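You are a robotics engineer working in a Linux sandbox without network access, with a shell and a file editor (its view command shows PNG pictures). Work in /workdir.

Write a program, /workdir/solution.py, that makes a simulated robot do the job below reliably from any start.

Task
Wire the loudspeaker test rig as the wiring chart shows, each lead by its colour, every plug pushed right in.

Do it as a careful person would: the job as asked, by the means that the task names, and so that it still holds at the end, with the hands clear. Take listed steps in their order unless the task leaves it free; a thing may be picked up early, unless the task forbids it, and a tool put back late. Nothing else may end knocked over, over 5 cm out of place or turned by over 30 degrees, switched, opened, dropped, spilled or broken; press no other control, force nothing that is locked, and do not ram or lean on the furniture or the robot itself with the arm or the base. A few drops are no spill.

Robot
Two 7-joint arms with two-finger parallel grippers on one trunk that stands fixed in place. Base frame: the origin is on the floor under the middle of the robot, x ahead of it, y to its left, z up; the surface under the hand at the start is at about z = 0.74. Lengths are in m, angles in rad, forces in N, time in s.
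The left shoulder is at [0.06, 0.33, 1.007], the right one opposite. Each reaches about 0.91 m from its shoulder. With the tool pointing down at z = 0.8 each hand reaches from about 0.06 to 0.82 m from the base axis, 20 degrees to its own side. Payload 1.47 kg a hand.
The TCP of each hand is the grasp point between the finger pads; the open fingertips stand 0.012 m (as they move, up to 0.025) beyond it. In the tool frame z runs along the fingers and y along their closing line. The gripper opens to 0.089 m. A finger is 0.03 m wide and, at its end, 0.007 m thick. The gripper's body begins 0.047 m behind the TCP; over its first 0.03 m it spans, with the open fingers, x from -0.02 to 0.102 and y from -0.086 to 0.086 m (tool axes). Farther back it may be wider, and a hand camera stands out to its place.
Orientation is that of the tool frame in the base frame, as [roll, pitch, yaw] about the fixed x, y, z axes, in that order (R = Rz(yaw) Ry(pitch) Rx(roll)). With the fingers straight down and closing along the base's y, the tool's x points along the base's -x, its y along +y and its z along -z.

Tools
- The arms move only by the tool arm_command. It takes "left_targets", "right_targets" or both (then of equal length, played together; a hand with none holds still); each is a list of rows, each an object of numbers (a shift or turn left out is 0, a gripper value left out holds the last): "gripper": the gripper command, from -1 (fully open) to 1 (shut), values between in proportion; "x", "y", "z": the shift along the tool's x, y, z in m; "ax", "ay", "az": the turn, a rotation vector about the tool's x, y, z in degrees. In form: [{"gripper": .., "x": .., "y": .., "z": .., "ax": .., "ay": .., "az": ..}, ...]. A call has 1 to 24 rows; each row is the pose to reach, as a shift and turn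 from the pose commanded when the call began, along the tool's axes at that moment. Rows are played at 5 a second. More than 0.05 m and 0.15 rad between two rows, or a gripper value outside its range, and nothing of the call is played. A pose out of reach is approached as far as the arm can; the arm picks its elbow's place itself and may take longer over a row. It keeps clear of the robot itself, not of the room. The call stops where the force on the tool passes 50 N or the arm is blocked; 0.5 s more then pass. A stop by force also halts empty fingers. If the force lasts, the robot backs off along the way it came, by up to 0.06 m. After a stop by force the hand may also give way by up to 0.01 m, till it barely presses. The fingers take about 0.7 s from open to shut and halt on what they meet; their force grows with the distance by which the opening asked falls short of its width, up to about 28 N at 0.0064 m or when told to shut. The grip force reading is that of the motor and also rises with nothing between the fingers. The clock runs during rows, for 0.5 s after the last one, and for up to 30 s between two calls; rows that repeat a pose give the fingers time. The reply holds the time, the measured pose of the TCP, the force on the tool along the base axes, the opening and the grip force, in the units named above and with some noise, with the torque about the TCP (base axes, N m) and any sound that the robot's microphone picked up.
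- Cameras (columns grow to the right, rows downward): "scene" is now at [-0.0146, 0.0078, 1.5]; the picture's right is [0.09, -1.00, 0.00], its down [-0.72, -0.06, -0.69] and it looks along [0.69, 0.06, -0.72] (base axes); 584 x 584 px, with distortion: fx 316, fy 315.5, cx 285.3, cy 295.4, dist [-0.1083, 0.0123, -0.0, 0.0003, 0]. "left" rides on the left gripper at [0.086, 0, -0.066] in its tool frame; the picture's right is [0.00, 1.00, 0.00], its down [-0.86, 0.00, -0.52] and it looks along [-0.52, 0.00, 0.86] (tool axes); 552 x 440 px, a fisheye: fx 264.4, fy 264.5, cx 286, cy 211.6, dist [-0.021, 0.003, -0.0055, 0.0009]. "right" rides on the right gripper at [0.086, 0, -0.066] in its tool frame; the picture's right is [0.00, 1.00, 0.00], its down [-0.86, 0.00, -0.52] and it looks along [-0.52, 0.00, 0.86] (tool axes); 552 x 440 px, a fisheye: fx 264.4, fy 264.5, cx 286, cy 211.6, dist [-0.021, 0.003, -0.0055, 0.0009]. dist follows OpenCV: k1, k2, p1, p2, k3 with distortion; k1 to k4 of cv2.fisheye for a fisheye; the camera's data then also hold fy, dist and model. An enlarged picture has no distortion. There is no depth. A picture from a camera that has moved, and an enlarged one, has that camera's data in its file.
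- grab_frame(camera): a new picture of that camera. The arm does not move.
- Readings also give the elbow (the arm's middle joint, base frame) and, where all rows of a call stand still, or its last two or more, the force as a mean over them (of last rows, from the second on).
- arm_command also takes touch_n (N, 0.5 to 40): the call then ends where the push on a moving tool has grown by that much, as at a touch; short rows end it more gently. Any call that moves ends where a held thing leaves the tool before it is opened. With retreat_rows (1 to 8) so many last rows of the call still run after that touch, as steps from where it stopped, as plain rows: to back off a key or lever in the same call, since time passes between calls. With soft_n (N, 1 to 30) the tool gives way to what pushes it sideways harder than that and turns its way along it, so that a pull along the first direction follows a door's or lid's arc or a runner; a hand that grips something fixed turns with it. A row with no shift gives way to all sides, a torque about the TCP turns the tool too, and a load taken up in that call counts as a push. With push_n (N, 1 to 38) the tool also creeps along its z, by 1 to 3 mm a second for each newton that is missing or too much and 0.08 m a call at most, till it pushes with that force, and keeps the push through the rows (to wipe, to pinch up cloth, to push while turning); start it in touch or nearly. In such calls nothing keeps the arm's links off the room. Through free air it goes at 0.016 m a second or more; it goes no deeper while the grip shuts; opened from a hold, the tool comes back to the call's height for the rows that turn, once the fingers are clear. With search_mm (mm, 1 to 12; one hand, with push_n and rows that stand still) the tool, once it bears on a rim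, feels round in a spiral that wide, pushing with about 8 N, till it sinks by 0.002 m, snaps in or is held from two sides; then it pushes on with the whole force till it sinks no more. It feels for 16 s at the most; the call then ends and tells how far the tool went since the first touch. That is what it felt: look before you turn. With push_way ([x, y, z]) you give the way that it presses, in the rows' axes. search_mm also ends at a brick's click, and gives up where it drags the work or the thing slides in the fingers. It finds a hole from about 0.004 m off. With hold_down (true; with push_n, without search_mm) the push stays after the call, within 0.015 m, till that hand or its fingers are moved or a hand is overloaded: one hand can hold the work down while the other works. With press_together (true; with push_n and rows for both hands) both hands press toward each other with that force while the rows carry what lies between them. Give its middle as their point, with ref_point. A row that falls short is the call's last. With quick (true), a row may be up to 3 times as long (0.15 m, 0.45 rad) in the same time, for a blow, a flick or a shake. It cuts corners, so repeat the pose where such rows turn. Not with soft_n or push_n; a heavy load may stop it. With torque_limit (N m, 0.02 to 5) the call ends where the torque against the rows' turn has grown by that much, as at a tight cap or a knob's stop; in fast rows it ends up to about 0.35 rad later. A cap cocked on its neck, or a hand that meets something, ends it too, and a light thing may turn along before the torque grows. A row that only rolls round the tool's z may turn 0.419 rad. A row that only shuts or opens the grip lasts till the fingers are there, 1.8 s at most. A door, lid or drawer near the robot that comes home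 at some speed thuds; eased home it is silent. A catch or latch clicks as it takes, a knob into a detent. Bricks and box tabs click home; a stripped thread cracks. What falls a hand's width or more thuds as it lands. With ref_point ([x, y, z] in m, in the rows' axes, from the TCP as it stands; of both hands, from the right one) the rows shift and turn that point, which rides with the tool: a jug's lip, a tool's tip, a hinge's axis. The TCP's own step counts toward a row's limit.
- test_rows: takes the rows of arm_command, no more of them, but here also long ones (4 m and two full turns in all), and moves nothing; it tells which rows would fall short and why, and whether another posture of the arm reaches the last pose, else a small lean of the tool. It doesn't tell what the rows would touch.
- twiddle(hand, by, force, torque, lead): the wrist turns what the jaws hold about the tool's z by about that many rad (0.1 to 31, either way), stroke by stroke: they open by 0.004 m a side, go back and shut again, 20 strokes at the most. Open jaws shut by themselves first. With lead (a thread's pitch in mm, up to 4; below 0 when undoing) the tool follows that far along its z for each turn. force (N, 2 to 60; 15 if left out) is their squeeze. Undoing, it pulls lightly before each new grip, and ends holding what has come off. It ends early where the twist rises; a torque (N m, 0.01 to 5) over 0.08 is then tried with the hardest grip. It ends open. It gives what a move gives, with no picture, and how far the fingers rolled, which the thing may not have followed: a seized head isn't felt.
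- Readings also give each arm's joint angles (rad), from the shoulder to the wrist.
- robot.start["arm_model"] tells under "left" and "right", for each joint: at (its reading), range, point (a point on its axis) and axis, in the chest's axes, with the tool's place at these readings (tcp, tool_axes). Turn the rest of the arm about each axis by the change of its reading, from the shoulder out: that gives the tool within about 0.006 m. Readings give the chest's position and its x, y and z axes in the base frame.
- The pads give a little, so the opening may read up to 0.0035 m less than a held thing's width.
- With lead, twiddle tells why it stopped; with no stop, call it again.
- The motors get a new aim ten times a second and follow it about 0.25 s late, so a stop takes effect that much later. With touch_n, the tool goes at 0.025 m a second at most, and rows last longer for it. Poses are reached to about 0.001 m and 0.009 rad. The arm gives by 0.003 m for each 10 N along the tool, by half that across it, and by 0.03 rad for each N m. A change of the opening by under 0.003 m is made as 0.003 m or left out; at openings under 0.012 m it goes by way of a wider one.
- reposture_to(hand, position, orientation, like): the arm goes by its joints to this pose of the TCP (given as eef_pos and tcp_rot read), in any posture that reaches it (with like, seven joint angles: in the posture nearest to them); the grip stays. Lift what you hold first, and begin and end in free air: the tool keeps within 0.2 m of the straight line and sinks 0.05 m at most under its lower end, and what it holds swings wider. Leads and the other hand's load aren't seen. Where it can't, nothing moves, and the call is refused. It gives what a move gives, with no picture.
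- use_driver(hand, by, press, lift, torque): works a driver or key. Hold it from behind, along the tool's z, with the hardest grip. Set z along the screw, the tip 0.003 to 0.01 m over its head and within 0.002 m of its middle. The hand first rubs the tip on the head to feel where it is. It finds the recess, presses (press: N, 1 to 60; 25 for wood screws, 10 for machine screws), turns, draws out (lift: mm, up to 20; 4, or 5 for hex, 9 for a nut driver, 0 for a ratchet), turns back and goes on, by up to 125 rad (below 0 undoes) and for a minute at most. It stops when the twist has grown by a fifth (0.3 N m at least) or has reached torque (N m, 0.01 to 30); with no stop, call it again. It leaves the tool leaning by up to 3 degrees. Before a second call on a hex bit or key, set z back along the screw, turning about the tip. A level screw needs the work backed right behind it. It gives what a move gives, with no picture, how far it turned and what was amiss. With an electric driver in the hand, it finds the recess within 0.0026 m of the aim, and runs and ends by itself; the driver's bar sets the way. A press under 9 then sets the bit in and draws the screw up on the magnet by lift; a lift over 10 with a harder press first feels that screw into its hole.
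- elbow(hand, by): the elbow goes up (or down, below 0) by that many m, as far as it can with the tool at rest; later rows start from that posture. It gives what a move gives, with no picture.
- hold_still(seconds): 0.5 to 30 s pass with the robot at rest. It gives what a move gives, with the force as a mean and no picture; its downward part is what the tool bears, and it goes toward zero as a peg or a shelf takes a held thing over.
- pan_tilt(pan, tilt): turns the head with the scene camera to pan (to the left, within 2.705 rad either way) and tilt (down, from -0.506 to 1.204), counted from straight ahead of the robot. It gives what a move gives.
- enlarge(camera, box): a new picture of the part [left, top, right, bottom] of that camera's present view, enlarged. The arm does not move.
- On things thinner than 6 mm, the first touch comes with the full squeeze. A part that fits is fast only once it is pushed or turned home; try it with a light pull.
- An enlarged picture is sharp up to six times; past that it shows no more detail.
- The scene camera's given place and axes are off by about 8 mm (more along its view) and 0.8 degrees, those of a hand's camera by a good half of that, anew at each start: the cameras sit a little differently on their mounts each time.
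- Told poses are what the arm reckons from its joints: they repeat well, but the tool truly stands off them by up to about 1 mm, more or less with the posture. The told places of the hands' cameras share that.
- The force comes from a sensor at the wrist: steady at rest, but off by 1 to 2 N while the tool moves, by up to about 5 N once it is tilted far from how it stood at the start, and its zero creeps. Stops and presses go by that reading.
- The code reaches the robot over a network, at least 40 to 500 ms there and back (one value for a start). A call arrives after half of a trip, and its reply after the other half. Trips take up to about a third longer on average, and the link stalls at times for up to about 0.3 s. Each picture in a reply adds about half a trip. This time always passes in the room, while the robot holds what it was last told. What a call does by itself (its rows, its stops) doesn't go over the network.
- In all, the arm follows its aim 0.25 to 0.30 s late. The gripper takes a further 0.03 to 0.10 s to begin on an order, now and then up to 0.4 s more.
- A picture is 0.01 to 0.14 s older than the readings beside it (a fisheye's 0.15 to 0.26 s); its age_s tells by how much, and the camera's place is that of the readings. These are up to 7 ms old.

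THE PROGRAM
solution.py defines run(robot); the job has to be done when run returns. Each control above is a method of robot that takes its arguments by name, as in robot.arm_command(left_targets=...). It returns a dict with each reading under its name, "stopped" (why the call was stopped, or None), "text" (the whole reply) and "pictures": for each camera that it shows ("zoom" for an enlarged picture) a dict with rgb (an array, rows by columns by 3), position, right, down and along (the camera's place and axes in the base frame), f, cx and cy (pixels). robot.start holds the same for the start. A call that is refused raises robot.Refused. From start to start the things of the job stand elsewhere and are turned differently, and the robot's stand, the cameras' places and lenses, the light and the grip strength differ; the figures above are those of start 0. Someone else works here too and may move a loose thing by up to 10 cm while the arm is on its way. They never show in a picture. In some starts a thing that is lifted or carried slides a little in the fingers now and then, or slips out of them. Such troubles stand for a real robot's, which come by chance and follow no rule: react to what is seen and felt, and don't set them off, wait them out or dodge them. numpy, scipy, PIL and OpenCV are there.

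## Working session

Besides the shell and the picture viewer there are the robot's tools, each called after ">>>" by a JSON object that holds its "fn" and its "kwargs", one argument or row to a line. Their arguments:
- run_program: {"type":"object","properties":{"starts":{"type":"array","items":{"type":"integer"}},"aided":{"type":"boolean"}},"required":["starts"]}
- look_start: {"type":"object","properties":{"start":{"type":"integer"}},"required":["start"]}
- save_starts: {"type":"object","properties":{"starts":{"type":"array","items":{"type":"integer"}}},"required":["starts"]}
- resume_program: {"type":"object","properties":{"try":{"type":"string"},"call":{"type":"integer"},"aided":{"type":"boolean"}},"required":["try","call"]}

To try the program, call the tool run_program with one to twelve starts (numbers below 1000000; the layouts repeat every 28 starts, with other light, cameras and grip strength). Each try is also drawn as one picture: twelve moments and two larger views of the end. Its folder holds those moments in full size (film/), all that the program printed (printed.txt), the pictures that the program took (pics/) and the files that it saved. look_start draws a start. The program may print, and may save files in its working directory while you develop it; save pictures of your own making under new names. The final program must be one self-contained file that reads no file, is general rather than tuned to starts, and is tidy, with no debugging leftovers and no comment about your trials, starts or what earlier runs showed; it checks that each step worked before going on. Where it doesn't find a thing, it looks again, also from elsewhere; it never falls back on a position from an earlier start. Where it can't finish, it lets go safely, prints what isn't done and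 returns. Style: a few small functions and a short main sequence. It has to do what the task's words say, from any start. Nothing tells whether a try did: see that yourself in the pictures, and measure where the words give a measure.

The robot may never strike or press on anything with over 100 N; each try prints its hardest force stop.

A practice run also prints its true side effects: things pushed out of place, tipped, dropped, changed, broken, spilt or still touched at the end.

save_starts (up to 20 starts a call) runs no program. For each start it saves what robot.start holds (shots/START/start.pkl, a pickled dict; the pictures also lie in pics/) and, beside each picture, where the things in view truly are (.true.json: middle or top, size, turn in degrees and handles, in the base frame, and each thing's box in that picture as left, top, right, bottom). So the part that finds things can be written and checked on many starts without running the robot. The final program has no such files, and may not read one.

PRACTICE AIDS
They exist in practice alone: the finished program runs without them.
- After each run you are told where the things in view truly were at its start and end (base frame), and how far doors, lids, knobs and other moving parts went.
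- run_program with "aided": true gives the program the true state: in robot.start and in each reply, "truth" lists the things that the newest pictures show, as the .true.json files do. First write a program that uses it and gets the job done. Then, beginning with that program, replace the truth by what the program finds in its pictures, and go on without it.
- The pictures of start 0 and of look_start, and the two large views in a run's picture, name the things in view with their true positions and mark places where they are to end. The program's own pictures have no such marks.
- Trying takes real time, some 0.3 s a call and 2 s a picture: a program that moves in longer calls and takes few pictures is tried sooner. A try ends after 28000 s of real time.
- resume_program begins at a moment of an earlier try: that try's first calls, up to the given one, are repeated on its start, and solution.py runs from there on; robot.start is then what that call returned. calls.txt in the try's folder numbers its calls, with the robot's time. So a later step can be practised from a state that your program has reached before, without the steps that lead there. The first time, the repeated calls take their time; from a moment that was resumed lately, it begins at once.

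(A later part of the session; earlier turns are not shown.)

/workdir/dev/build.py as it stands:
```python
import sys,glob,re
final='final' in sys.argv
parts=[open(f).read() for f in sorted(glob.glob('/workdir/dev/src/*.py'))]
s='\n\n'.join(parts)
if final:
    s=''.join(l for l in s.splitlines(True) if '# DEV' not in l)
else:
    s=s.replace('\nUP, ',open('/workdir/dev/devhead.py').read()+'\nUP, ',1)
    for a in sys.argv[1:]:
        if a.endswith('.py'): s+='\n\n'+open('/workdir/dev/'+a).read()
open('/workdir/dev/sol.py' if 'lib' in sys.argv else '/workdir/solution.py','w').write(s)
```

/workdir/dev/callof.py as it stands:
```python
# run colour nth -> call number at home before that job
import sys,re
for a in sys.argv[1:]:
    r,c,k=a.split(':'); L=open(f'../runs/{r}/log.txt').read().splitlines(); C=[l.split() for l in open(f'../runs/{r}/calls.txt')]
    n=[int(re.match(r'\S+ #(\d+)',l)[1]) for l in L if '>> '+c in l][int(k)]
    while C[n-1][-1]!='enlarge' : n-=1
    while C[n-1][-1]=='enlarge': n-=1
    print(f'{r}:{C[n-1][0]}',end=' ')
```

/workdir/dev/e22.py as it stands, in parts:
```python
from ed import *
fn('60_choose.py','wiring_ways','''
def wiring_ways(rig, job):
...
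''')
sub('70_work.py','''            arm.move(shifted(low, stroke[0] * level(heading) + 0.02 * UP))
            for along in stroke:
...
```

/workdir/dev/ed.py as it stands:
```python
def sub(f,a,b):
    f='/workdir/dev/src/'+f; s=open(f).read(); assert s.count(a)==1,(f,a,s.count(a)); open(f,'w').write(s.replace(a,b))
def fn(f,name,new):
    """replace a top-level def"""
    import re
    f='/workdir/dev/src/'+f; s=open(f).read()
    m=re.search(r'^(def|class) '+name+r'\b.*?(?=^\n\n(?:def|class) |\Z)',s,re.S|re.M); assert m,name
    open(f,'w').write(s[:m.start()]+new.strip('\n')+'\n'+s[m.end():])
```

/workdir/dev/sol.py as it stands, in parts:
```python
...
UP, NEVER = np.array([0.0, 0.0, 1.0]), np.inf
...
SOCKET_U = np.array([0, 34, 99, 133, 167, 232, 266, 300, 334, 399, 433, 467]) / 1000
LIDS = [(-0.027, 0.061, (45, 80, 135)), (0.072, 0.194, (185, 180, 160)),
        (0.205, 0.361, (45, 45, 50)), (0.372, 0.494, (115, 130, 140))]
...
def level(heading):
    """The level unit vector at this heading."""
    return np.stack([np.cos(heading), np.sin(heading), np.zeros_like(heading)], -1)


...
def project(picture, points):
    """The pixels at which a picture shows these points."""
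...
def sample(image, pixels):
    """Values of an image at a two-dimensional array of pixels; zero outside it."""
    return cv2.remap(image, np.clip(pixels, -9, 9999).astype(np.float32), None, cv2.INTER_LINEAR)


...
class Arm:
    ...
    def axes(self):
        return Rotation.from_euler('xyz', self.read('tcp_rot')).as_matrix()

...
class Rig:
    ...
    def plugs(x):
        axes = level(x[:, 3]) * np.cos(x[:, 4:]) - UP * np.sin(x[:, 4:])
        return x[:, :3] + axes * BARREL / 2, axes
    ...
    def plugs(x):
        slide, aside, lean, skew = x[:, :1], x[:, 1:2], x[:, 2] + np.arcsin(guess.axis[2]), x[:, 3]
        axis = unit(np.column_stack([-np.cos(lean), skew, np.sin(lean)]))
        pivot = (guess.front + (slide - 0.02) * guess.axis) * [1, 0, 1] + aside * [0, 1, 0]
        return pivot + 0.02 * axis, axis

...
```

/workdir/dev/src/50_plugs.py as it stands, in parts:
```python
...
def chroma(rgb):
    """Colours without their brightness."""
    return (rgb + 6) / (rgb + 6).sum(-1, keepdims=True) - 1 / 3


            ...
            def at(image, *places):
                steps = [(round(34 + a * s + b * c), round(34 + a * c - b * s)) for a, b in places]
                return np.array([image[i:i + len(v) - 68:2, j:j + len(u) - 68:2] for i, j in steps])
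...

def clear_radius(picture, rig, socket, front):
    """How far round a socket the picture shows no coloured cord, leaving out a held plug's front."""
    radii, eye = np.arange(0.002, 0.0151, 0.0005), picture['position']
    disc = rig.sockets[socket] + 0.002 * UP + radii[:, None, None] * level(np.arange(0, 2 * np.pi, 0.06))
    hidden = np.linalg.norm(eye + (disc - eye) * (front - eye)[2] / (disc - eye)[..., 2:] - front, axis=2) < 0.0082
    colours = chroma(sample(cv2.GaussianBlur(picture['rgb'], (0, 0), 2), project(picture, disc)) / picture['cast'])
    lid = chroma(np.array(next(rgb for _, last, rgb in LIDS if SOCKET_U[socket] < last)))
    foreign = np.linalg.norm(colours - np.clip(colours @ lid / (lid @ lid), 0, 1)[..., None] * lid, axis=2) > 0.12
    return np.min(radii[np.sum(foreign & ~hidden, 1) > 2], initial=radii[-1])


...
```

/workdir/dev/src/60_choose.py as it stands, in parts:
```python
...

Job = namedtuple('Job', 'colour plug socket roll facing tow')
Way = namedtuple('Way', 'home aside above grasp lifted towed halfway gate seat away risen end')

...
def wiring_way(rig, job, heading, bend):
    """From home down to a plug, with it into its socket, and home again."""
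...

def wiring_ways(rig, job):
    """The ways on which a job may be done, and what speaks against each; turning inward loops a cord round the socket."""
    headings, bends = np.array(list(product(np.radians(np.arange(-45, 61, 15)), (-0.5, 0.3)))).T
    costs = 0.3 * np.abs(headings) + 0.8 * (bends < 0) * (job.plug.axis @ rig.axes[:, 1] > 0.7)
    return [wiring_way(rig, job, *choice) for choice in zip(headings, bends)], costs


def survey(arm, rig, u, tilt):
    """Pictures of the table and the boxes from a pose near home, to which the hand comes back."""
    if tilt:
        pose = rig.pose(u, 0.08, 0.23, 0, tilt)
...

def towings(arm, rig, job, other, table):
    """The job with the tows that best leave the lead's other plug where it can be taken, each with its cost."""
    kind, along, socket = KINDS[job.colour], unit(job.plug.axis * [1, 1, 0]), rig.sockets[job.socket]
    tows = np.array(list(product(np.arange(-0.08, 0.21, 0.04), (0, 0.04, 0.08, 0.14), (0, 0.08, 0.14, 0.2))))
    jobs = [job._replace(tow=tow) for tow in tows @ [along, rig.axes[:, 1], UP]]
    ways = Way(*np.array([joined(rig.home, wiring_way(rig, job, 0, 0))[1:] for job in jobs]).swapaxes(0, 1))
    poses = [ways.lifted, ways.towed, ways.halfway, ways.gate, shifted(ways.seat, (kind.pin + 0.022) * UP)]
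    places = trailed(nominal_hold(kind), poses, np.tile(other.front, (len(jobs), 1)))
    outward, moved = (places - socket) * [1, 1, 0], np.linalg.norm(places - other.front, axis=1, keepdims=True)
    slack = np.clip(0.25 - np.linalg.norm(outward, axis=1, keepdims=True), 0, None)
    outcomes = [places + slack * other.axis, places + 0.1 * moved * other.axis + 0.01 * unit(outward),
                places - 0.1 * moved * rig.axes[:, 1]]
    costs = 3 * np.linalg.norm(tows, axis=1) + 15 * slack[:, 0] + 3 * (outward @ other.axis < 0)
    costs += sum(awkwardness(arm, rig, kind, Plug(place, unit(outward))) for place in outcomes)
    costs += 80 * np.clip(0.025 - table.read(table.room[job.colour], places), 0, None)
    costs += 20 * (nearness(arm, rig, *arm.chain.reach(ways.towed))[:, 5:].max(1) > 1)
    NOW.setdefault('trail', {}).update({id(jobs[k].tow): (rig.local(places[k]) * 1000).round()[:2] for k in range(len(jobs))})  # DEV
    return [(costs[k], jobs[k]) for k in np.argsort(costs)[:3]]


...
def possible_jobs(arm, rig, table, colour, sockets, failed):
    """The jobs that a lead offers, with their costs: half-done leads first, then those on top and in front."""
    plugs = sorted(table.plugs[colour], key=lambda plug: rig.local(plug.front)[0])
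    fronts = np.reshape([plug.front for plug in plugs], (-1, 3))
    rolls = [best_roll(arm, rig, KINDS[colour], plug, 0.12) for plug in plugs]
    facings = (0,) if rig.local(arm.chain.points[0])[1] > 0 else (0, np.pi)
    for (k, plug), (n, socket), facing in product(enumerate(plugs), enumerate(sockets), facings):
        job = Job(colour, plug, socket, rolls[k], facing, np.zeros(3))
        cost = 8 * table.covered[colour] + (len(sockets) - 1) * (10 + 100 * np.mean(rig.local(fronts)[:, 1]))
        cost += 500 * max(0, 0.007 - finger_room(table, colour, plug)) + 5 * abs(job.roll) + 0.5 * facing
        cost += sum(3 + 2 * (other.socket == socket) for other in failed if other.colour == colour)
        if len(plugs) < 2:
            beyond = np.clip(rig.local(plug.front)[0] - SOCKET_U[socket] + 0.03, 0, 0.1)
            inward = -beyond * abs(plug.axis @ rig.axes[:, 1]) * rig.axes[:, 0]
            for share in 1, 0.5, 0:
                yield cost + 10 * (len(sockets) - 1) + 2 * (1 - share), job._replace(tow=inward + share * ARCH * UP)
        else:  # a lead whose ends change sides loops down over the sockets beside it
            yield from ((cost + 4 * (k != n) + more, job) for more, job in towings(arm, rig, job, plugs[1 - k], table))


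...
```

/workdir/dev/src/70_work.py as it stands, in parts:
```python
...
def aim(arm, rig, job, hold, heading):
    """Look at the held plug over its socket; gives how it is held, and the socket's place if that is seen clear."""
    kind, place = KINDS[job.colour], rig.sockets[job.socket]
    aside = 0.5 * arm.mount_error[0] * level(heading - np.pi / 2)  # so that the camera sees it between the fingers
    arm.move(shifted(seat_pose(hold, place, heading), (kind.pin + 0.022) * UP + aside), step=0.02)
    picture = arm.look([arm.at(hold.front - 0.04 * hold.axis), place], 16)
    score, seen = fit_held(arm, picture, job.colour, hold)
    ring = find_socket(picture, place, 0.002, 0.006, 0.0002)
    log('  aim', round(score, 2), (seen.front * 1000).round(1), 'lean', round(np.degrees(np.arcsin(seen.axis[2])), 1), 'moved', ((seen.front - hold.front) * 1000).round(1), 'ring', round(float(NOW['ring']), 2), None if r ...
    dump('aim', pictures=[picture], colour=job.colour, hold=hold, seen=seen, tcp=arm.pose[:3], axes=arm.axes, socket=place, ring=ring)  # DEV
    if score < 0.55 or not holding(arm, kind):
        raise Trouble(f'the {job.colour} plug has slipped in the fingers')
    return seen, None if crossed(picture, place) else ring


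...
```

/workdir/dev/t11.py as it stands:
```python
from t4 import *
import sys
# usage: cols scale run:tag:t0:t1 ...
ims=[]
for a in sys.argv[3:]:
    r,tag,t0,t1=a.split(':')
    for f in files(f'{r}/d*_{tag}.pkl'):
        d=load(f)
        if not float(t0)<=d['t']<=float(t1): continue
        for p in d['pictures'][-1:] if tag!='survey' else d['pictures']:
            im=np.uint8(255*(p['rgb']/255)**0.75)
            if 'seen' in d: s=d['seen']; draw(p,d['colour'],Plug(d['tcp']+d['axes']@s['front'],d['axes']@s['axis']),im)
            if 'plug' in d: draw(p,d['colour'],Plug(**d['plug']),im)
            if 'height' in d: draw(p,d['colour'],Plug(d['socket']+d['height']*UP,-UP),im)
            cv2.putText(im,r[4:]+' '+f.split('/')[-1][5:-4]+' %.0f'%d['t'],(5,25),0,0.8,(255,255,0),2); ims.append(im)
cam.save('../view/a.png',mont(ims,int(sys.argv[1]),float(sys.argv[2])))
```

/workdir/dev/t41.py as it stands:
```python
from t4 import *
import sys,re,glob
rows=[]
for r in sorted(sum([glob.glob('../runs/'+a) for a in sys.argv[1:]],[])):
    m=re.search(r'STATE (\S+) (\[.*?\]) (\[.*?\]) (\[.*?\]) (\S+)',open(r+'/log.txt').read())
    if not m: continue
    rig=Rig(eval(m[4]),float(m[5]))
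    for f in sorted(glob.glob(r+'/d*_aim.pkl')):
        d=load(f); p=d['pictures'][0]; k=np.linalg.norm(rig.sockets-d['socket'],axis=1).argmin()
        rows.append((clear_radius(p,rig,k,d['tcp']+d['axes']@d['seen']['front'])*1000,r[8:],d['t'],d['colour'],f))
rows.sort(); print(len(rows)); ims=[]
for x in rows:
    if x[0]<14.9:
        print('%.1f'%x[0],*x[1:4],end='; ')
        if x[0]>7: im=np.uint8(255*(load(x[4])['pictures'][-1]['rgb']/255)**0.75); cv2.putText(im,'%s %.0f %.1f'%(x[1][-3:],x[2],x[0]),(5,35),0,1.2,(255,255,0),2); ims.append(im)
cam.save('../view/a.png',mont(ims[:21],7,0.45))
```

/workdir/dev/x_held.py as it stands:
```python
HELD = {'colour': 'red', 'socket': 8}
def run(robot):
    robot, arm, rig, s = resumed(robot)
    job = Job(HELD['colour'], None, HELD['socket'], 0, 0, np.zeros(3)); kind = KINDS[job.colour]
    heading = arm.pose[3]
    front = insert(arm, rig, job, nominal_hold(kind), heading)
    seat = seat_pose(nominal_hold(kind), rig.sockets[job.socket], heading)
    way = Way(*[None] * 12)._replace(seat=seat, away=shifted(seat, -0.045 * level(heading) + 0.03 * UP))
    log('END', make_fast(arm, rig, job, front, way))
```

View /workdir/view/a.png

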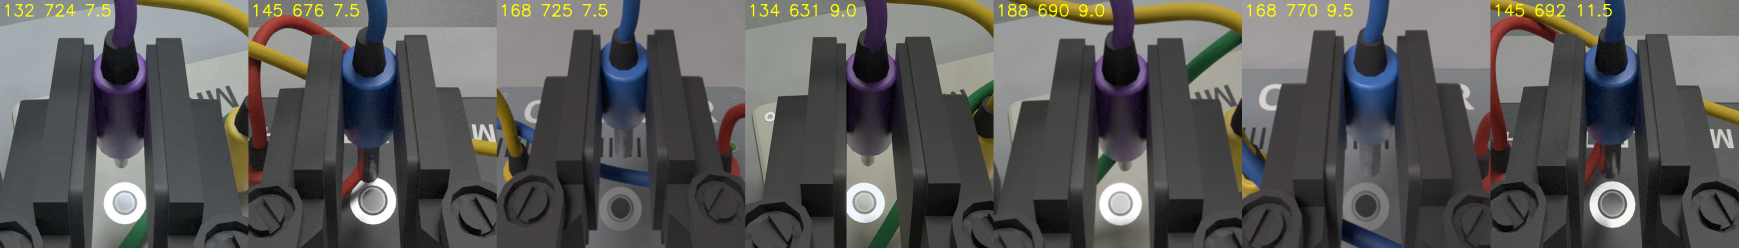

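```bash
cd /workdir/dev; python3 - <<'E'
from ed import *
fn('50_plugs.py','clear_radius','''
def crossed(picture, rig, socket, front):
    """Whether a coloured cord runs over a socket, on its lid or above it; a held plug's front is left out."""
    radii, eye = np.arange(0.002, 0.0106, 0.0005), picture['position']
    disc = rig.sockets[socket] + 0.01 * UP + radii[:, None, None] * level(np.arange(0, 2 * np.pi, 0.06))
    hidden = np.linalg.norm(eye + (disc - eye) * (front - eye)[2] / (disc - eye)[..., 2:] - front, axis=2) < 0.0082
    colours = chroma(sample(cv2.GaussianBlur(picture['rgb'], (0, 0), 2), project(picture, disc)) / picture['cast'])
    lid = chroma(np.array(next(rgb for _, last, rgb in LIDS if SOCKET_U[socket] < last)))
    foreign = np.linalg.norm(colours - np.clip(colours @ lid / (lid @ lid), 0, 1)[..., None] * lid, axis=2) > 0.12
    return np.sum(foreign & ~hidden) > 4
''')
sub('70_work.py','None if crossed(picture, place) else ring','None if crossed(picture, rig, job.socket, arm.at(seen.front)) else ring')
sub('70_work.py','''    aside = 0.5 * arm.mount_error[0] * level(heading - np.pi / 2)  # so that the camera sees it between the fingers
''','''    # A little ahead and aside, the camera sees the whole socket between the fingers.
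    aside = 0.005 * level(heading) + 0.5 * arm.mount_error[0] * level(heading - np.pi / 2)
''')
E
python3 build.py lib; sed -i "s/clear_radius(p,rig,k,d\['tcp'\]+d\['axes'\]@d\['seen'\]\['front'\])\*1000/20-12*crossed(p,rig,k,d['tcp']+d['axes']@d['seen']['front'])/" t41.py; python3 t41.py '048*' '058*' '067*'; grep -n 'aim 0.78' ../runs/067_start188/log.txt | tail -2
```

```text
462
8.0 048_start112 303.7 white; 8.0 048_start112 315.4 white; 8.0 048_start112 323.2 white; 8.0 048_start112 330.8 white; 8.0 048_start132 713.2 purple; 8.0 048_start132 724.5 purple; 8.0 048_start134 630.6 purple; 8.0 058_start145 344.3 red; 8.0 058_start145 360.2 red; 8.0 058_start145 369.6 red; 8.0 058_start145 378.9 red; 8.0 058_start145 676.5 blue; 8.0 058_start145 692.4 blue; 8.0 067_start168 709.8 blue; 8.0 067_start168 725.3 blue; 8.0 067_start168 733.7 blue; 8.0 067_start168 742.5 blue; 8.0 067_start168 751.6 blue; 8.0 067_start168 760.2 blue; 8.0 067_start179 358.0 red; 8.0 067_start188 690.3 purple; 607:[690.3 #495 c77]   aim 0.78 [-18.2   0.2  26.2] lean 12.5 moved [ 0.2  0.2 -0.3] ring 0.85 [0.3 0.2] 0.0118
697:[784.1 #574 c80]   aim 0.78 [-18.6  -0.   25.8] lean 12.7 moved [ 0.6 -0.  -0.2] ring 0.94 [-0.   0.3] 0.0115
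```

>>> {"fn": "save_starts", "kwargs": {
  "starts": [188]
}}

```text
shots/188: start.pkl, pics/000_scene.true.json, pics/000_right.true.json, pics/000_left.true.json
```

```bash
cd /workdir/dev; sed -i "s/^HELD = .*/HELD = {'colour': 'purple', 'socket': 4}/" x_held.py; python3 mkres.py 067_start188:495 n=1 x_held.py
```

```text
(no output)
```

>>> {"fn": "resume_program", "kwargs": {
  "try": "067_start188",
  "call": 495,
  "aided": true
}}

```text
start 188: the program crashed; ended at 752 s after 33 calls; force stops 0; side effects: rig purple lead a is still touched; picture: runs/069_start188/film.png
truly, at the start (base frame, m): green lead middle [0.605, 0.222, 0.743]; green plug middle [0.416, 0.187, 0.748], turned -78.0 degrees; green plug middle [0.796, 0.252, 0.746], turned 98.0 degrees; white lead middle [0.513, 0.248, 0.743]; white plug middle [0.321, 0.242, 0.746], turned -91.0 degrees; white plug middle [0.707, 0.254, 0.746], turned 94.0 degrees; red lead middle [0.547, 0.292, 0.743]; red plug middle [0.346, 0.293, 0.747], turned -93.0 degrees; red plug middle [0.748, 0.291, 0.747], turned 92.0 degrees; yellow lead middle [0.523, 0.325, 0.743]; yellow plug middle [0.33, 0.325, 0.746], turned 102.0 degrees; yellow plug middle [0.716, 0.325, 0.746], turned 95.0 degrees; blue lead middle [0.547, 0.355, 0.743]; blue plug middle [0.346, 0.355, 0.747], turned -94.0 degrees; blue plug middle [0.748, 0.355, 0.747], turned 93.0 degrees; purple lead middle [0.536, 0.39, 0.743]
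truly, at the end (base frame, m): green lead middle [0.449, 0.122, 0.832]; green plug middle [0.33, 0.117, 0.798], turned -162.0 degrees; green plug middle [0.528, 0.117, 0.798], turned 117.0 degrees; white lead middle [0.349, 0.063, 0.866]; white plug middle [0.296, 0.117, 0.798], turned -123.0 degrees; white plug middle [0.395, 0.117, 0.798], turned 96.0 degrees; red lead middle [0.696, 0.071, 0.876]; red plug middle [0.63, 0.117, 0.79], turned -91.0 degrees; red plug middle [0.763, 0.117, 0.79], turned 38.0 degrees; yellow lead middle [0.565, 0.095, 0.855]; yellow plug middle [0.429, 0.117, 0.798], turned -103.0 degrees; yellow plug middle [0.695, 0.117, 0.798], turned 120.0 degrees; blue lead middle [0.675, 0.084, 0.887]; blue plug middle [0.596, 0.117, 0.79], turned -92.0 degrees; blue plug middle [0.729, 0.117, 0.79], turned 115.0 degrees; purple lead middle [0.56, 0.136, 0.828]
Traceback (most recent call last):
  File "solution.py", line 1403, in run
    front = insert(arm, rig, job, nominal_hold(kind), heading)
  File "solution.py", line 1242, in insert
    hold, place = aim_clear(arm, rig, job, hold, heading)
                  ~~~~~~~~~^^^^^^^^^^^^^^^^^^^^^^^^^^^^^^
  File "solution.py", line 1193, in aim_clear
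    raise Trouble(f'a cord lies over socket {job.socket + 1}')
<run_path>.Trouble: a cord lies over socket 5
```

```bash
cd /workdir/dev; r=$(ls ../runs | tail -1); echo $r; grep -v ' \(move\|sight\|press\|eased\|lead\|swing\) ' ../runs/$r/log.txt | cut -c1-200; python3 t11.py 6 0.5 $r:aim:0:2000 $r:seat:0:2000
```

```text
069_start188
[691.6 #2 c1]   aim 0.78 [-19.    0.3  26.8] lean 12.5 moved [-0.7  0.3 -0. ] ring 0.29 None 0.0118
[691.6 #2 c1] NOTE sweep
[707.0 #9 c2]   aim 0.78 [-18.7   0.4  26.7] lean 12.3 moved [ 0.3  0.2 -0.1] ring 0.29 None 0.0118
[707.0 #9 c2] NOTE sweep
[715.6 #13 c3]   aim 0.78 [-19.    0.2  26.8] lean 12.4 moved [-0.3 -0.2  0.1] ring 0.29 None 0.0118
[715.6 #13 c3] NOTE sweep
[724.3 #18 c3]   aim 0.77 [-20.5   0.1  27. ] lean 12.0 moved [-1.5 -0.1  0.2] ring 0.24 None 0.0118
[724.3 #18 c3] NOTE sweep
[733.5 #24 c4]   aim 0.77 [-19.3   0.3  26.9] lean 12.3 moved [ 1.2  0.3 -0.1] ring 0.28 None 0.0118
[733.5 #24 c4] NOTE sweep
[742.4 #29 c5]   aim 0.78 [-19.1   0.1  26.7] lean 12.2 moved [ 0.2 -0.3 -0.1] ring 0.23 None 0.0118
[742.4 #29 c5] NOTE sweep
[751.8 #33 c5]   aim 0.78 [-19.5  -0.1  26.8] lean 12.2 moved [-0.4 -0.2  0.1] ring 0.21 None 0.0118
```

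View /workdir/view/a.png

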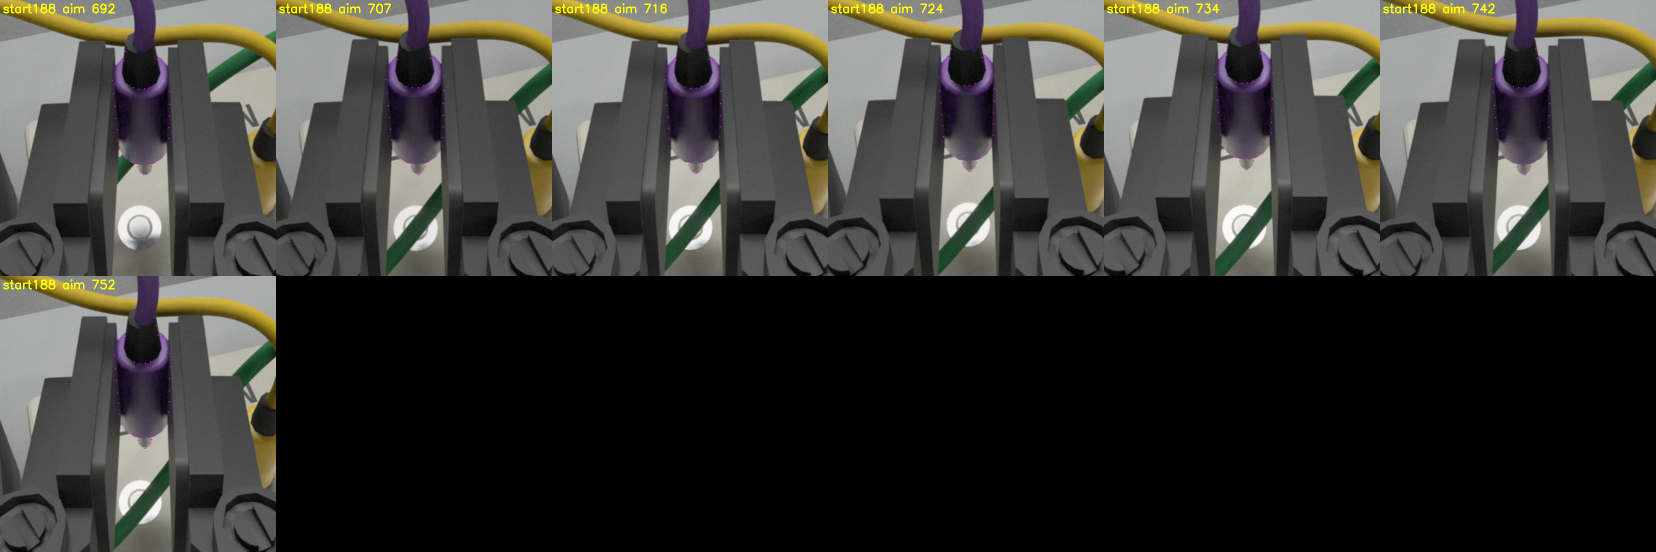

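```bash
cd /workdir/dev; python3 - <<'E'
from ed import *
sub('70_work.py','''    # A little ahead and aside, the camera sees the whole socket between the fingers.
    aside = 0.005 * level(heading) + 0.5 * arm.mount_error[0] * level(heading - np.pi / 2)
''','''    aside = 0.5 * arm.mount_error[0] * level(heading - np.pi / 2)  # so that the camera sees it between the fingers
''')
E
for r in 048_start132 048_start134 067_start188 067_start190 067_start191 067_start170; do echo == $r; grep -A6 '>> green' ../runs/$r/log.txt | grep '>> green\|located\|way head' | cut -c1-130; done; cat t38.py; python3 t11.py 4 0.75 048_start132:end:0:2000 048_start134:end:0:2000 067_start188:end:0:2000 067_start190:end:0:2000
```

```text
== 048_start132
[182.4 #117 c42] >> green [511. 136.] socket 5   tow [-39. 132. 200.] trail [249. 143.]
[193.8 #121 c43]   located 0.66 [511.4644 135.8654   6.0434] head 8 dip 0 moved [ 0.7334  0.1342 -1.9566]
[195.9 #122 c43]   way heading 15 bend -0.5
[244.0 #160 c50] >> green [221. 145.] socket 1   tow [  0.   0. 100.] trail 
[254.4 #164 c50]   located 0.64 [220.0287 145.2407   5.2505] head 150 dip 0 moved [-1.3308  0.4626 -2.7495]
[256.3 #165 c51]   way heading -15 bend -0.5
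== 048_start134
[190.0 #122 c42] >> green [473.  95.] socket 5   tow [  0. 140. 200.] trail [239. 141.]
[195.0 #126 c43]   located 0.66 [470.6319  95.6977   6.4299] head -3 dip 0 moved [-2.3689  0.6948 -1.5701]
[197.0 #127 c43]   way heading 15 bend 0.3
[244.3 #165 c49] >> green [208. 124.] socket 1   tow [  0.   0. 100.] trail 
[254.3 #169 c50]   located 0.69 [208.7433 123.2874   4.7271] head 161 dip 0 moved [ 0.6789 -1.0694 -3.2729]
[256.3 #170 c50]   way heading -15 bend 0.3
== 067_start188
[179.1 #118 c33] >> green [511. 136.] socket 5   tow [-39. 132. 200.] trail [249. 143.]
[188.8 #122 c33]   located 0.63 [511.2773 137.1003   5.6403] head 8 dip 0 moved [ 0.5486  1.3681 -2.3597]
[190.6 #123 c34]   way heading 15 bend -0.5
[239.1 #161 c39] >> green [221. 145.] socket 1   tow [-56.   0. 100.] trail 
[247.8 #165 c39]   located 0.62 [221.5882 143.8899   6.0049] head 150 dip 1 moved [ 0.2273 -0.8885 -1.9951]
[249.8 #166 c39]   way heading -30 bend -0.5
== 067_start190
[176.4 #111 c32] >> green [473.  95.] socket 5   tow [  0. 140. 200.] trail [240. 141.]
[181.6 #115 c33]   located 0.51 [470.514   95.1353   2.3914] head -4 dip 3 moved [-2.4861  0.1323 -5.6086]
[183.4 #116 c33]   way heading 15 bend 0.3
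[371.3 #252 c52] >> green [469. 109.] socket 5   tow [  0. 140. 200.] trail [239. 149.]
[382.1 #256 c53]   located 0.48 [470.9937 108.983    2.913 ] head 1 dip -1 moved [ 1.9937 -0.0146 -5.087 ]
[384.3 #257 c53]   way heading 15 bend -0.5
[431.6 #295 c59] >> green [209. 157.] socket 1   tow [-56.  -0. 100.] trail 
[440.7 #299 c60]   located 0.59 [211.7323 155.7924   5.8575] head 148 dip 0 moved [ 2.374  -0.9827 -2.1425]
[442.7 #300 c60]   way heading -30 bend -0.5
== 067_start191
[53.4 #27 c18] >> green [ 29. 122.] socket 1   tow [-78. 156. 140.] trail [250. 142.]
[66.3 #31 c19]   located 0.7 [ 31.8049 119.9707   5.558 ] head 173 dip 0 moved [ 2.5311 -1.7675 -2.442 ]
[68.4 #32 c19]   way heading -30 bend -0.5
[124.1 #72 c27] >> green [249. 116.] socket 5   tow [ -9.  -0. 100.] trail 
[133.0 #76 c27]   located 0.61 [247.0234 114.5846   6.0019] head 7 dip 5 moved [-1.7108 -1.142  -1.9981]
[135.1 #77 c27]   way heading -15 bend -0.5
== 067_start170
[61.2 #29 c18] >> green [67. 99.] socket 1   tow [-160.  140.   80.] trail [265. 149.]
[66.0 #33 c19]   located 0.71 [68.1457 98.5286  6.0141] head -178 dip 1 moved [ 1.1447 -0.474  -1.9859]
[67.8 #34 c19]   way heading -30 bend -0.5
[112.4 #70 c25] >> green [259. 120.] socket 5   tow [-11.  -0. 100.] trail 
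[122.4 #74 c26]   located 0.62 [257.369  120.8428   4.1535] head 13 dip 0 moved [-1.3595  1.1146 -3.8465]
[124.2 #75 c26]   way heading -15 bend 0.3
from t4 import *
import sys,re,glob
rows=[]
for r in sorted(sum([glob.glob('../runs/'+a) for a in sys.argv[1:]],[])):
    F=files(r.split('/')[-1]+'/d*end.pkl')
    if not F: continue
    L=open(r+'/log.txt').read(); T={}
    for f in F:
        for t in load(f)['truth'] or []:
            if 'lead' in t['name']: T[t['name'].split()[0]]=t['centre']
    st=re.search(r'STATE \S+ \[.*?\] \[.*?\] (\[.*?\]) (\S+)',L)
    if not st: continue
    rig=Rig(eval(st[1]),float(st[2])); jobs={}
    for part in L.split('>> ')[1:]:
        if 'standing' not in part: continue
        c=part.split()[0]; s=int(re.search(r'socket (\d+)',part)[1]); h=int(re.search(r'head (-?\d+)',part)[1]); w=re.search(r'way heading (-?\d+) bend (\S+)',part)
        pos=re.search(r'located \S+ \[\s*(\S+)\s+(\S+)',part); tow=re.search(r'tow \[(.*?)\]',part)[1].split()
        jobs.setdefault(c,[]).append(dict(s=s,h=h,H=int(w[1]),bend=float(w[2]),u=float(pos[1]),v=float(pos[2]),rev='REV' in part.split('\n')[0],up=float(tow[2]),n=part.count('standing')))
    for c,j in jobs.items():
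        if len(j)==2 and c in T:
            sg=np.sign(j[1]['s']-j[0]['s']); m=rig.local(np.array(T[c]))*1000
            rows.append(dict(j[1],c=c,run=r.split('/')[-1],z=m[2],mv=m[1],mu=sg*(m[0]-500*(SOCKET_U[j[0]['s']]+SOCKET_U[j[1]['s']])),du=sg*(j[1]['u']-1000*SOCKET_U[j[1]['s']]),sg=sg))
im=np.full((900,1500,3),255,np.uint8)
for k,c in enumerate(KINDS):
    x0,y0=k%3*500,k//3*450
    P=lambda du,z:(int(x0+200+du*1.3),int(y0+420-z*3.2))
    cv2.putText(im,c,(x0+10,y0+25),0,0.8,(0,0,0),2)
    for du in range(-150,201,50): cv2.line(im,P(du,0),P(du,120),(200,200,200) if du else (0,0,0)); cv2.putText(im,str(du),P(du-10,-6),0,0.45,(0,0,0))
    for z in range(0,121,20): cv2.line(im,P(-150,z),P(200,z),(220,220,220)); cv2.putText(im,str(z),P(202,z),0,0.45,(0,0,0))
    for r in rows:
        if r['c']==c:
            col={0:(255,0,0),50:(0,160,0),100:(0,0,255)}.get(int(r['up']),(0,0,0))
            cv2.circle(im,P(r['du'],r['z']),5,col,1 if r['rev'] or r['sg']<0 else -1)
            if r['n']>1: cv2.circle(im,P(r['du'],r['z']),10,(0,0,0),1)
cam.save('../view/a.png',im)
for r in sorted(rows,key=lambda r:(r['c'],r['z'])):
    if r['z']<55: print(r['c'],r['run'][-8:],' '.join('%s=%g'%(k,round(r[k],1)) for k in 'z mu mv du v h H bend up sg rev n'.split()))
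print()
import collections
G=collections.defaultdict(list)
for r in rows: G[r['c'],int(r['sg']),'R'*r['rev'],r['H'],r['bend']].append((round(r['z']),round(r['mu'])))
for k in sorted(G): print(k,' '.join('%d/%d'%x for x in sorted(G[k])))
```

View /workdir/view/a.png

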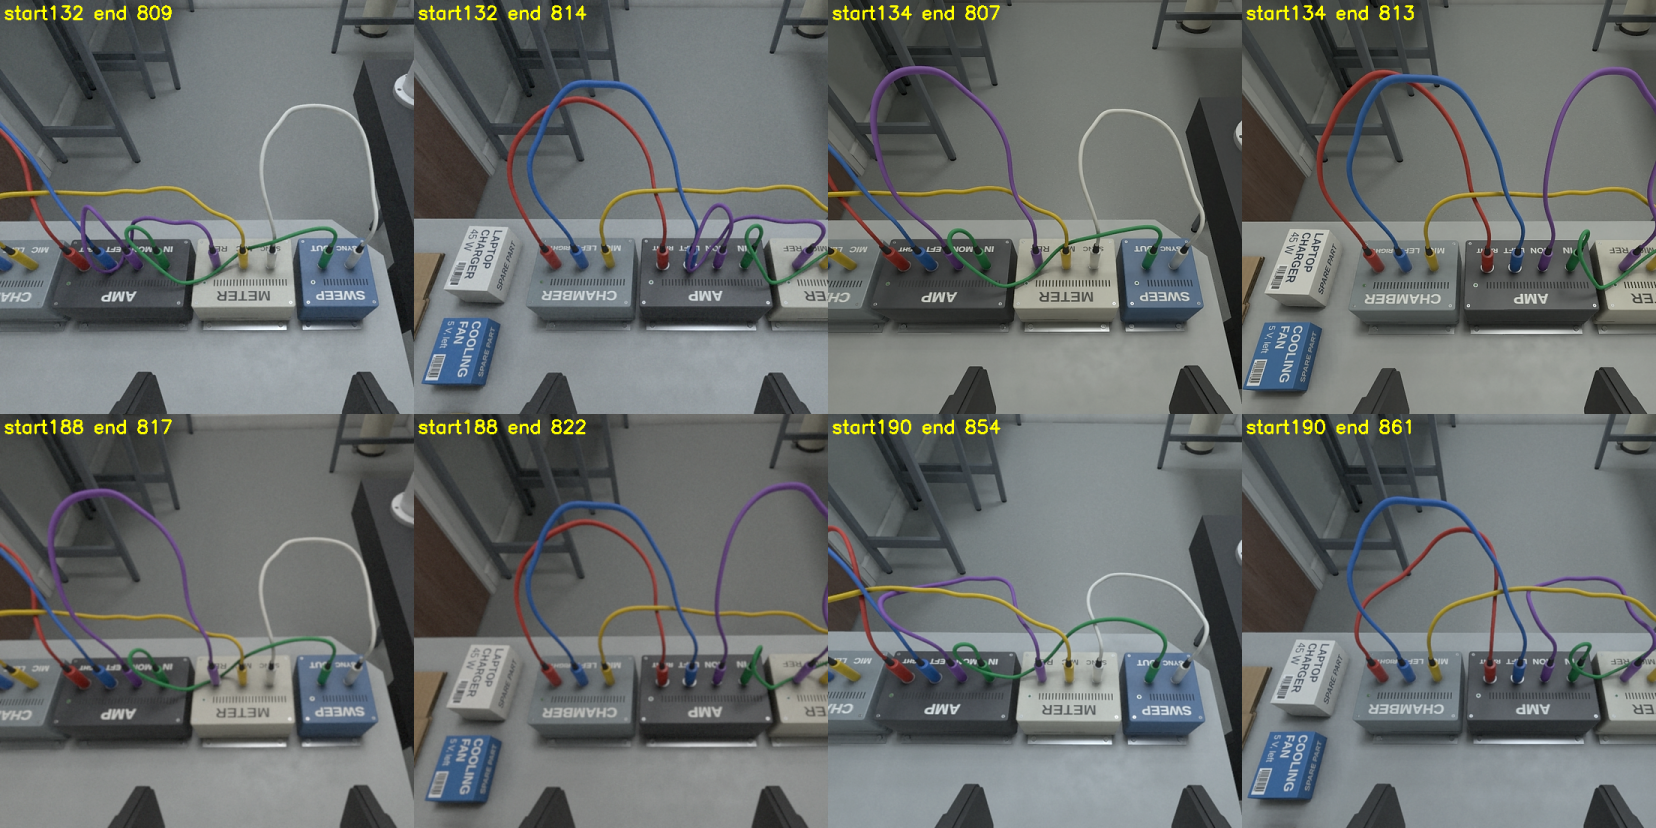

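```bash
cd /workdir/dev; python3 - <<'E'
from ed import *
sub('60_choose.py',"Job = namedtuple('Job', 'colour plug socket roll facing tow')","Job = namedtuple('Job', 'colour plug socket roll facing tow mate', defaults=[None])")
fn('60_choose.py','wiring_ways','''
def wiring_ways(rig, job):
    """The ways on which a job may be done, and how likely each is to loop the cord round the socket's outer side."""
    headings, bends = np.array(list(product(np.radians(np.arange(-45, 61, 15)), (-0.5, 0.3)))).T
    costs = 0.3 * np.abs(headings) + 0.8 * (bends < 0) * (job.plug.axis @ rig.axes[:, 1] > 0.7)
    if job.mate and not job.facing:  # the cord falls to that side of the hand on which the other plug lies
        inner = np.sign(job.mate.socket - job.socket) * level(rig.heading + headings)
        costs += 40 * np.clip(0.05 - inner @ (job.mate.place - rig.sockets[job.socket]), 0, 0.1)
    return [wiring_way(rig, job, *choice) for choice in zip(headings, bends)], costs
''')
sub('60_choose.py',"Way = namedtuple(","Mate = namedtuple('Mate', 'place socket')  # where a first plug drags the lead's other one to, and where that belongs\nWay = namedtuple(")
sub('60_choose.py',"def towings(arm, rig, job, other, table):","def towings(arm, rig, job, other, its_socket, table):")
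sub('60_choose.py',"return [(costs[k], jobs[k]) for k in","return [(costs[k], jobs[k]._replace(mate=Mate(places[k], its_socket))) for k in")
sub('60_choose.py',"""            yield from ((cost + 4 * (k != n) + more, job) for more, job in towings(arm, rig, job, plugs[1 - k], table))
""","""            for more, towed in towings(arm, rig, job, plugs[1 - k], sockets[1 - n], table):
                yield cost + 4 * (k != n) + more, towed
""")
E
python3 callof.py 067_start188:green:0 067_start190:green:1
```

```text
067_start188:115 067_start190:249 
```

>>> {"fn": "save_starts", "kwargs": {
  "starts": [190]
}}

```text
shots/190: start.pkl, pics/000_scene.true.json, pics/000_right.true.json, pics/000_left.true.json
```

```bash
cd /workdir/dev; python3 mkres.py 067_start188:115 067_start190:249 n=2
```

```text
(no output)
```

>>> {"fn": "resume_program", "kwargs": {
  "try": "067_start188",
  "call": 115,
  "aided": true
}}

```text
start 188: the program ran to its end; ended at 299 s after 86 calls; force stops 0; side effects: none; picture: runs/071_start188/film.png
truly, at the start (base frame, m): green lead middle [0.605, 0.222, 0.743]; green plug middle [0.416, 0.187, 0.748], turned -78.0 degrees; green plug middle [0.796, 0.252, 0.746], turned 98.0 degrees; white lead middle [0.513, 0.248, 0.743]; white plug middle [0.321, 0.242, 0.746], turned -91.0 degrees; white plug middle [0.707, 0.254, 0.746], turned 94.0 degrees; red lead middle [0.547, 0.292, 0.743]; red plug middle [0.346, 0.293, 0.747], turned -93.0 degrees; red plug middle [0.748, 0.291, 0.747], turned 92.0 degrees; yellow lead middle [0.523, 0.325, 0.743]; yellow plug middle [0.33, 0.325, 0.746], turned 102.0 degrees; yellow plug middle [0.716, 0.325, 0.746], turned 95.0 degrees; blue lead middle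 [0.547, 0.355, 0.743]; blue plug middle [0.346, 0.355, 0.747], turned -94.0 degrees; blue plug middle [0.748, 0.355, 0.747], turned 93.0 degrees; purple lead middle [0.536, 0.39, 0.743]
truly, at the end (base frame, m): green lead middle [0.427, 0.109, 0.891]; green plug middle [0.33, 0.117, 0.798], turned -77.0 degrees; green plug middle [0.528, 0.117, 0.798], turned 69.0 degrees; white lead middle [0.35, 0.07, 0.876]; white plug middle [0.296, 0.117, 0.798], turned -122.0 degrees; white plug middle [0.395, 0.117, 0.798], turned 95.0 degrees; red lead middle [0.547, 0.292, 0.743]; red plug middle [0.346, 0.293, 0.747], turned -95.0 degrees; red plug middle [0.748, 0.291, 0.747], turned 93.0 degrees; yellow lead middle [0.523, 0.325, 0.743]; yellow plug middle [0.33, 0.325, 0.746], turned 102.0 degrees; yellow plug middle [0.716, 0.325, 0.746], turned 95.0 degrees; blue lead middle [0.547, 0.355, 0.743]; blue plug middle [0.346, 0.355, 0.747], turned -94.0 degrees; blue plug middle [0.748, 0.355, 0.747], turned 93.0 degrees; purple lead middle [0.536, 0.39, 0.743]
```

>>> {"fn": "resume_program", "kwargs": {
  "try": "067_start190",
  "call": 249,
  "aided": true
}}

```text
start 190: the program ran to its end; ended at 508 s after 104 calls; force stops 0; side effects: none; picture: runs/072_start190/film.png
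truly, at the start (base frame, m): green lead middle [0.562, 0.065, 0.743]; green plug middle [0.373, 0.036, 0.748], turned -74.0 degrees; green plug middle [0.754, 0.064, 0.746], turned 88.0 degrees; white lead middle [0.46, 0.092, 0.743]; white plug middle [0.268, 0.085, 0.746], turned -87.0 degrees; white plug middle [0.653, 0.099, 0.746], turned 94.0 degrees; red lead middle [0.58, 0.151, 0.743]; red plug middle [0.378, 0.148, 0.747], turned -92.0 degrees; red plug middle [0.78, 0.154, 0.747], turned 93.0 degrees; yellow lead middle [0.489, 0.174, 0.743]; yellow plug middle [0.296, 0.174, 0.746], turned 103.0 degrees; yellow plug middle [0.682, 0.175, 0.746], turned 97.0 degrees; blue lead middle [0.547, 0.205, 0.743]; blue plug middle [0.346, 0.205, 0.747], turned -94.0 degrees; blue plug middle [0.748, 0.205, 0.747], turned 93.0 degrees; purple lead middle [0.52, 0.236, 0.743]
truly, at the end (base frame, m): green lead middle [0.457, -0.032, 0.841]; green plug middle [0.33, -0.033, 0.798], turned 83.0 degrees; green plug middle [0.528, -0.033, 0.798], turned 60.0 degrees; white lead middle [0.347, -0.085, 0.864]; white plug middle [0.296, -0.033, 0.798], turned -124.0 degrees; white plug middle [0.395, -0.033, 0.798], turned 48.0 degrees; red lead middle [0.684, -0.075, 0.877]; red plug middle [0.63, -0.033, 0.79], turned -144.0 degrees; red plug middle [0.763, -0.033, 0.79], turned 120.0 degrees; yellow lead middle [0.489, 0.174, 0.743]; yellow plug middle [0.296, 0.174, 0.746], turned 103.0 degrees; yellow plug middle [0.682, 0.175, 0.746], turned 97.0 degrees; blue lead middle [0.547, 0.205, 0.743]; blue plug middle [0.346, 0.205, 0.747], turned -94.0 degrees; blue plug middle [0.748, 0.205, 0.747], turned 93.0 degrees; purple lead middle [0.52, 0.236, 0.743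]
```

```bash
cd /workdir/dev; set -- $(ls ../runs | tail -2); for k in $1 $2; do python3 sum.py $k; done; python3 t11.py 4 0.75 $1:end:0:2000 $2:end:0:2000
```

```text
== 071_start188

#3 green [511 136] s5 tow [-39 132 200]>[249 144] L0.62 h8 d0 H-30 | a0.8 l12.4 r0.91 e2.5/12.4F SHT-0.8/32.5 S-0.8/0.51 T0.0
#46 green [249 139] s1 tow [-56 0 100] L0.58 h29 d0 H-15 | a0.79 l12.9 r0.92 e2.6/8.4F SHT-1.0/33.9 S0.4/0.71 T0.0 #80 END [0, 1, 2, 5]
== 072_start190

#3 green [469 109] s5 tow [0 140 200]>[239 149] L0.58 h1 d-2 H-30 | a0.79 l10.7 r0.88 e-1.3/4.8F SHT-0.2/35.9 S-0.2/0.68 T0.0
#47 green [218 172] s1 tow [-92 0 100] L0.6 h109 d17 H-30 | a0.78 l12.9 r0.93 e0.8/12.1T SHF2.7/33. S0.8/0.73 T0.0 SHF-0.6/38.3 S0.4/0.72 T0.0 #96 END [0, 1, 2, 5, 8, 11]
```

View /workdir/view/a.png

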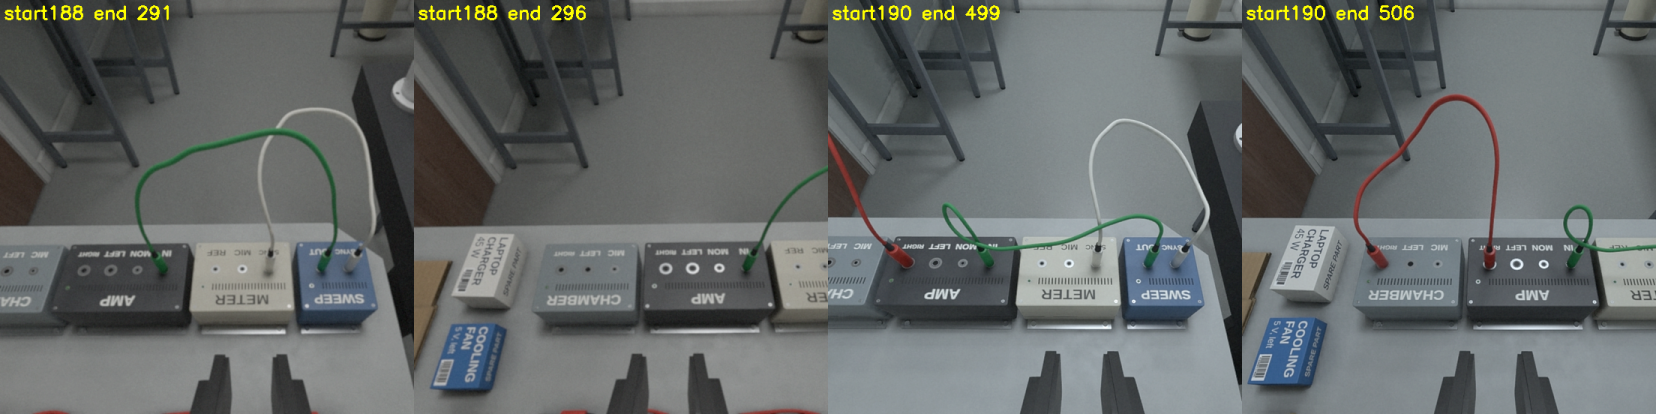

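```bash
cd /workdir/dev; python3 t11.py 5 0.6 072_start190:aim:0:430 072_start190:seat:0:435 072_start190:survey:400:450 071_start188:aim:0:230 071_start188:seat:0:240 071_start188:survey:220:250; grep -v ' \(sight\|press\|eased\|lead\|found\) ' ../runs/072_start190/log.txt | cut -c1-180 | head -24
```

```text
[None #0 c0]   plan 0.01 0 of 1  {}
[None #3 c4]   jobs [(23.2, 'g', 63, 1, 0.0, ''), (23.3, 'g', 63, 1, 0.0, ''), (23.3, 'g', 63, 1, 0.0, ''), (24.6, 'g', 469, 5, 0.0, ''), (26.5, 'g', 469, 5, 0.0, ''), (26.8, 'g', 
[None #3 c4]   plan 25.69 51 of 96  {24: 0.5, 25: 0.2}
[None #3 c4] >> green [469. 109.] socket 5   tow [  0. 140. 200.] trail [239. 149.]
[379.2 #4 c4]    move left 14 off [ 0.4 -0.3 -0.9] q [ 0.35  0.77 -0.09  1.27  0.    0.88 -2.85] elbow [0.29 0.25 1.18] unforeseen 0.04 near 0.1
[380.6 #6 c4]    move left 3 off [-0.5 -0.3 -0.1] q [ 0.44  0.89 -0.09  1.15 -0.03  0.89 -2.74] elbow [0.3  0.22 1.15] unforeseen 0.02 near 0.0
[380.6 #7 c5]   located 0.58 [471.6372 110.0979   3.4112] head 1 dip -2 moved [ 2.6359  1.1011 -4.5888]
[380.6 #7 c5]   plan 1.04 3 of 16  {24: 0.5, 25: 0.2}
[382.3 #8 c5]    move left 2 off [ 0.1 -0.3  0.5] q [ 0.43  0.9  -0.09  1.15 -0.02  0.89 -2.73] elbow [0.3  0.23 1.15] unforeseen 0.0 near 0.1
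[382.3 #8 c5]   way heading -30 bend 0.3
[385.4 #10 c5]    move left 5 off [0.1 0.5 0.1] q [ 0.42  0.98 -0.08  1.17 -0.04  0.79 -2.71] elbow [0.31 0.22 1.13] unforeseen 0.01 near 0.0
[387.3 #11 c5]   down True high 0.6 [-0.2  0.2  0.5]
[388.3 #12 c5]   gripped 0.012 28.0 [-0.1  0.1  0. ]
[392.3 #13 c5]    move left 17 off [-0.1 -0.6  1.1] q [ 0.31  0.72 -0.13  0.92  0.08  1.5  -2.37] elbow [0.28 0.26 1.19] unforeseen 0.01 near 0.2
[396.4 #14 c5]    move left 17 off [ 0.4  0.1 -1.3] q [ 0.03  0.95  0.2   1.39  1.03  1.58 -2.35] elbow [0.33 0.31 1.14] unforeseen 0.01 near 0.0
[397.6 #15 c5]    move left 3 off [-0.2 -0.1  0.8] q [ 0.06  0.93  0.22  1.44  1.06  1.52 -2.36] elbow [0.32 0.3  1.14] unforeseen 0.01 near 0.0
[397.6 #16 c6]   aim 0.79 [-15.5  -0.1  25.9] lean 10.7 moved [ 2.9 -0.1 -1.4] ring 0.88 [-0.1 -0.4] 0.012
[399.7 #17 c6]    move left 4 off [-0.1 -0.3 -0.4] q [ 0.05  1.    0.23  1.4   1.06  1.54 -2.38] elbow [0.33 0.3  1.12] unforeseen 0.01 near 0.0
[406.9 #24 c6]   enter touch -1.3 depth 4.8 False [-1.   1.1 12.7]
[409.8 #26 c6]    move left 4 off [ 0.4 -0.4 -1.8] q [ 0.07  0.93  0.24  1.46  1.06  1.49 -2.36] elbow [0.32 0.3  1.14] unforeseen 0.01 near 0.0
[410.9 #27 c6]    move left 2 off [-0.3  0.6  0.3] q [ 0.06  0.92  0.24  1.46  1.06  1.5  -2.36] elbow [0.32 0.3  1.14] unforeseen 0.0 near 0.0
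[411.9 #28 c6]    relief 3 0.0061 [ 0.2 -0.1  0. ]
[423.3 #39 c6]   shoulder True 0.0061 -0.2 [ 0.2  0.5 35.9]
[426.2 #41 c6]    move left 4 off [-0.6  1.1 -2.3] q [-0.    0.99  0.22  1.35  0.99  1.58 -2.35] elbow [0.33 0.32 1.12] unforeseen 0.01 near 0.1Traceback (most recent call last):
  File "/workdir/dev/t11.py", line 9, in <module>
    if not float(t0)<=d['t']<=float(t1): continue
           ^^^^^^^^^^^^^^^^^^^^^^^^^^^^
TypeError: '<=' not supported between instances of 'float' and 'NoneType'
```

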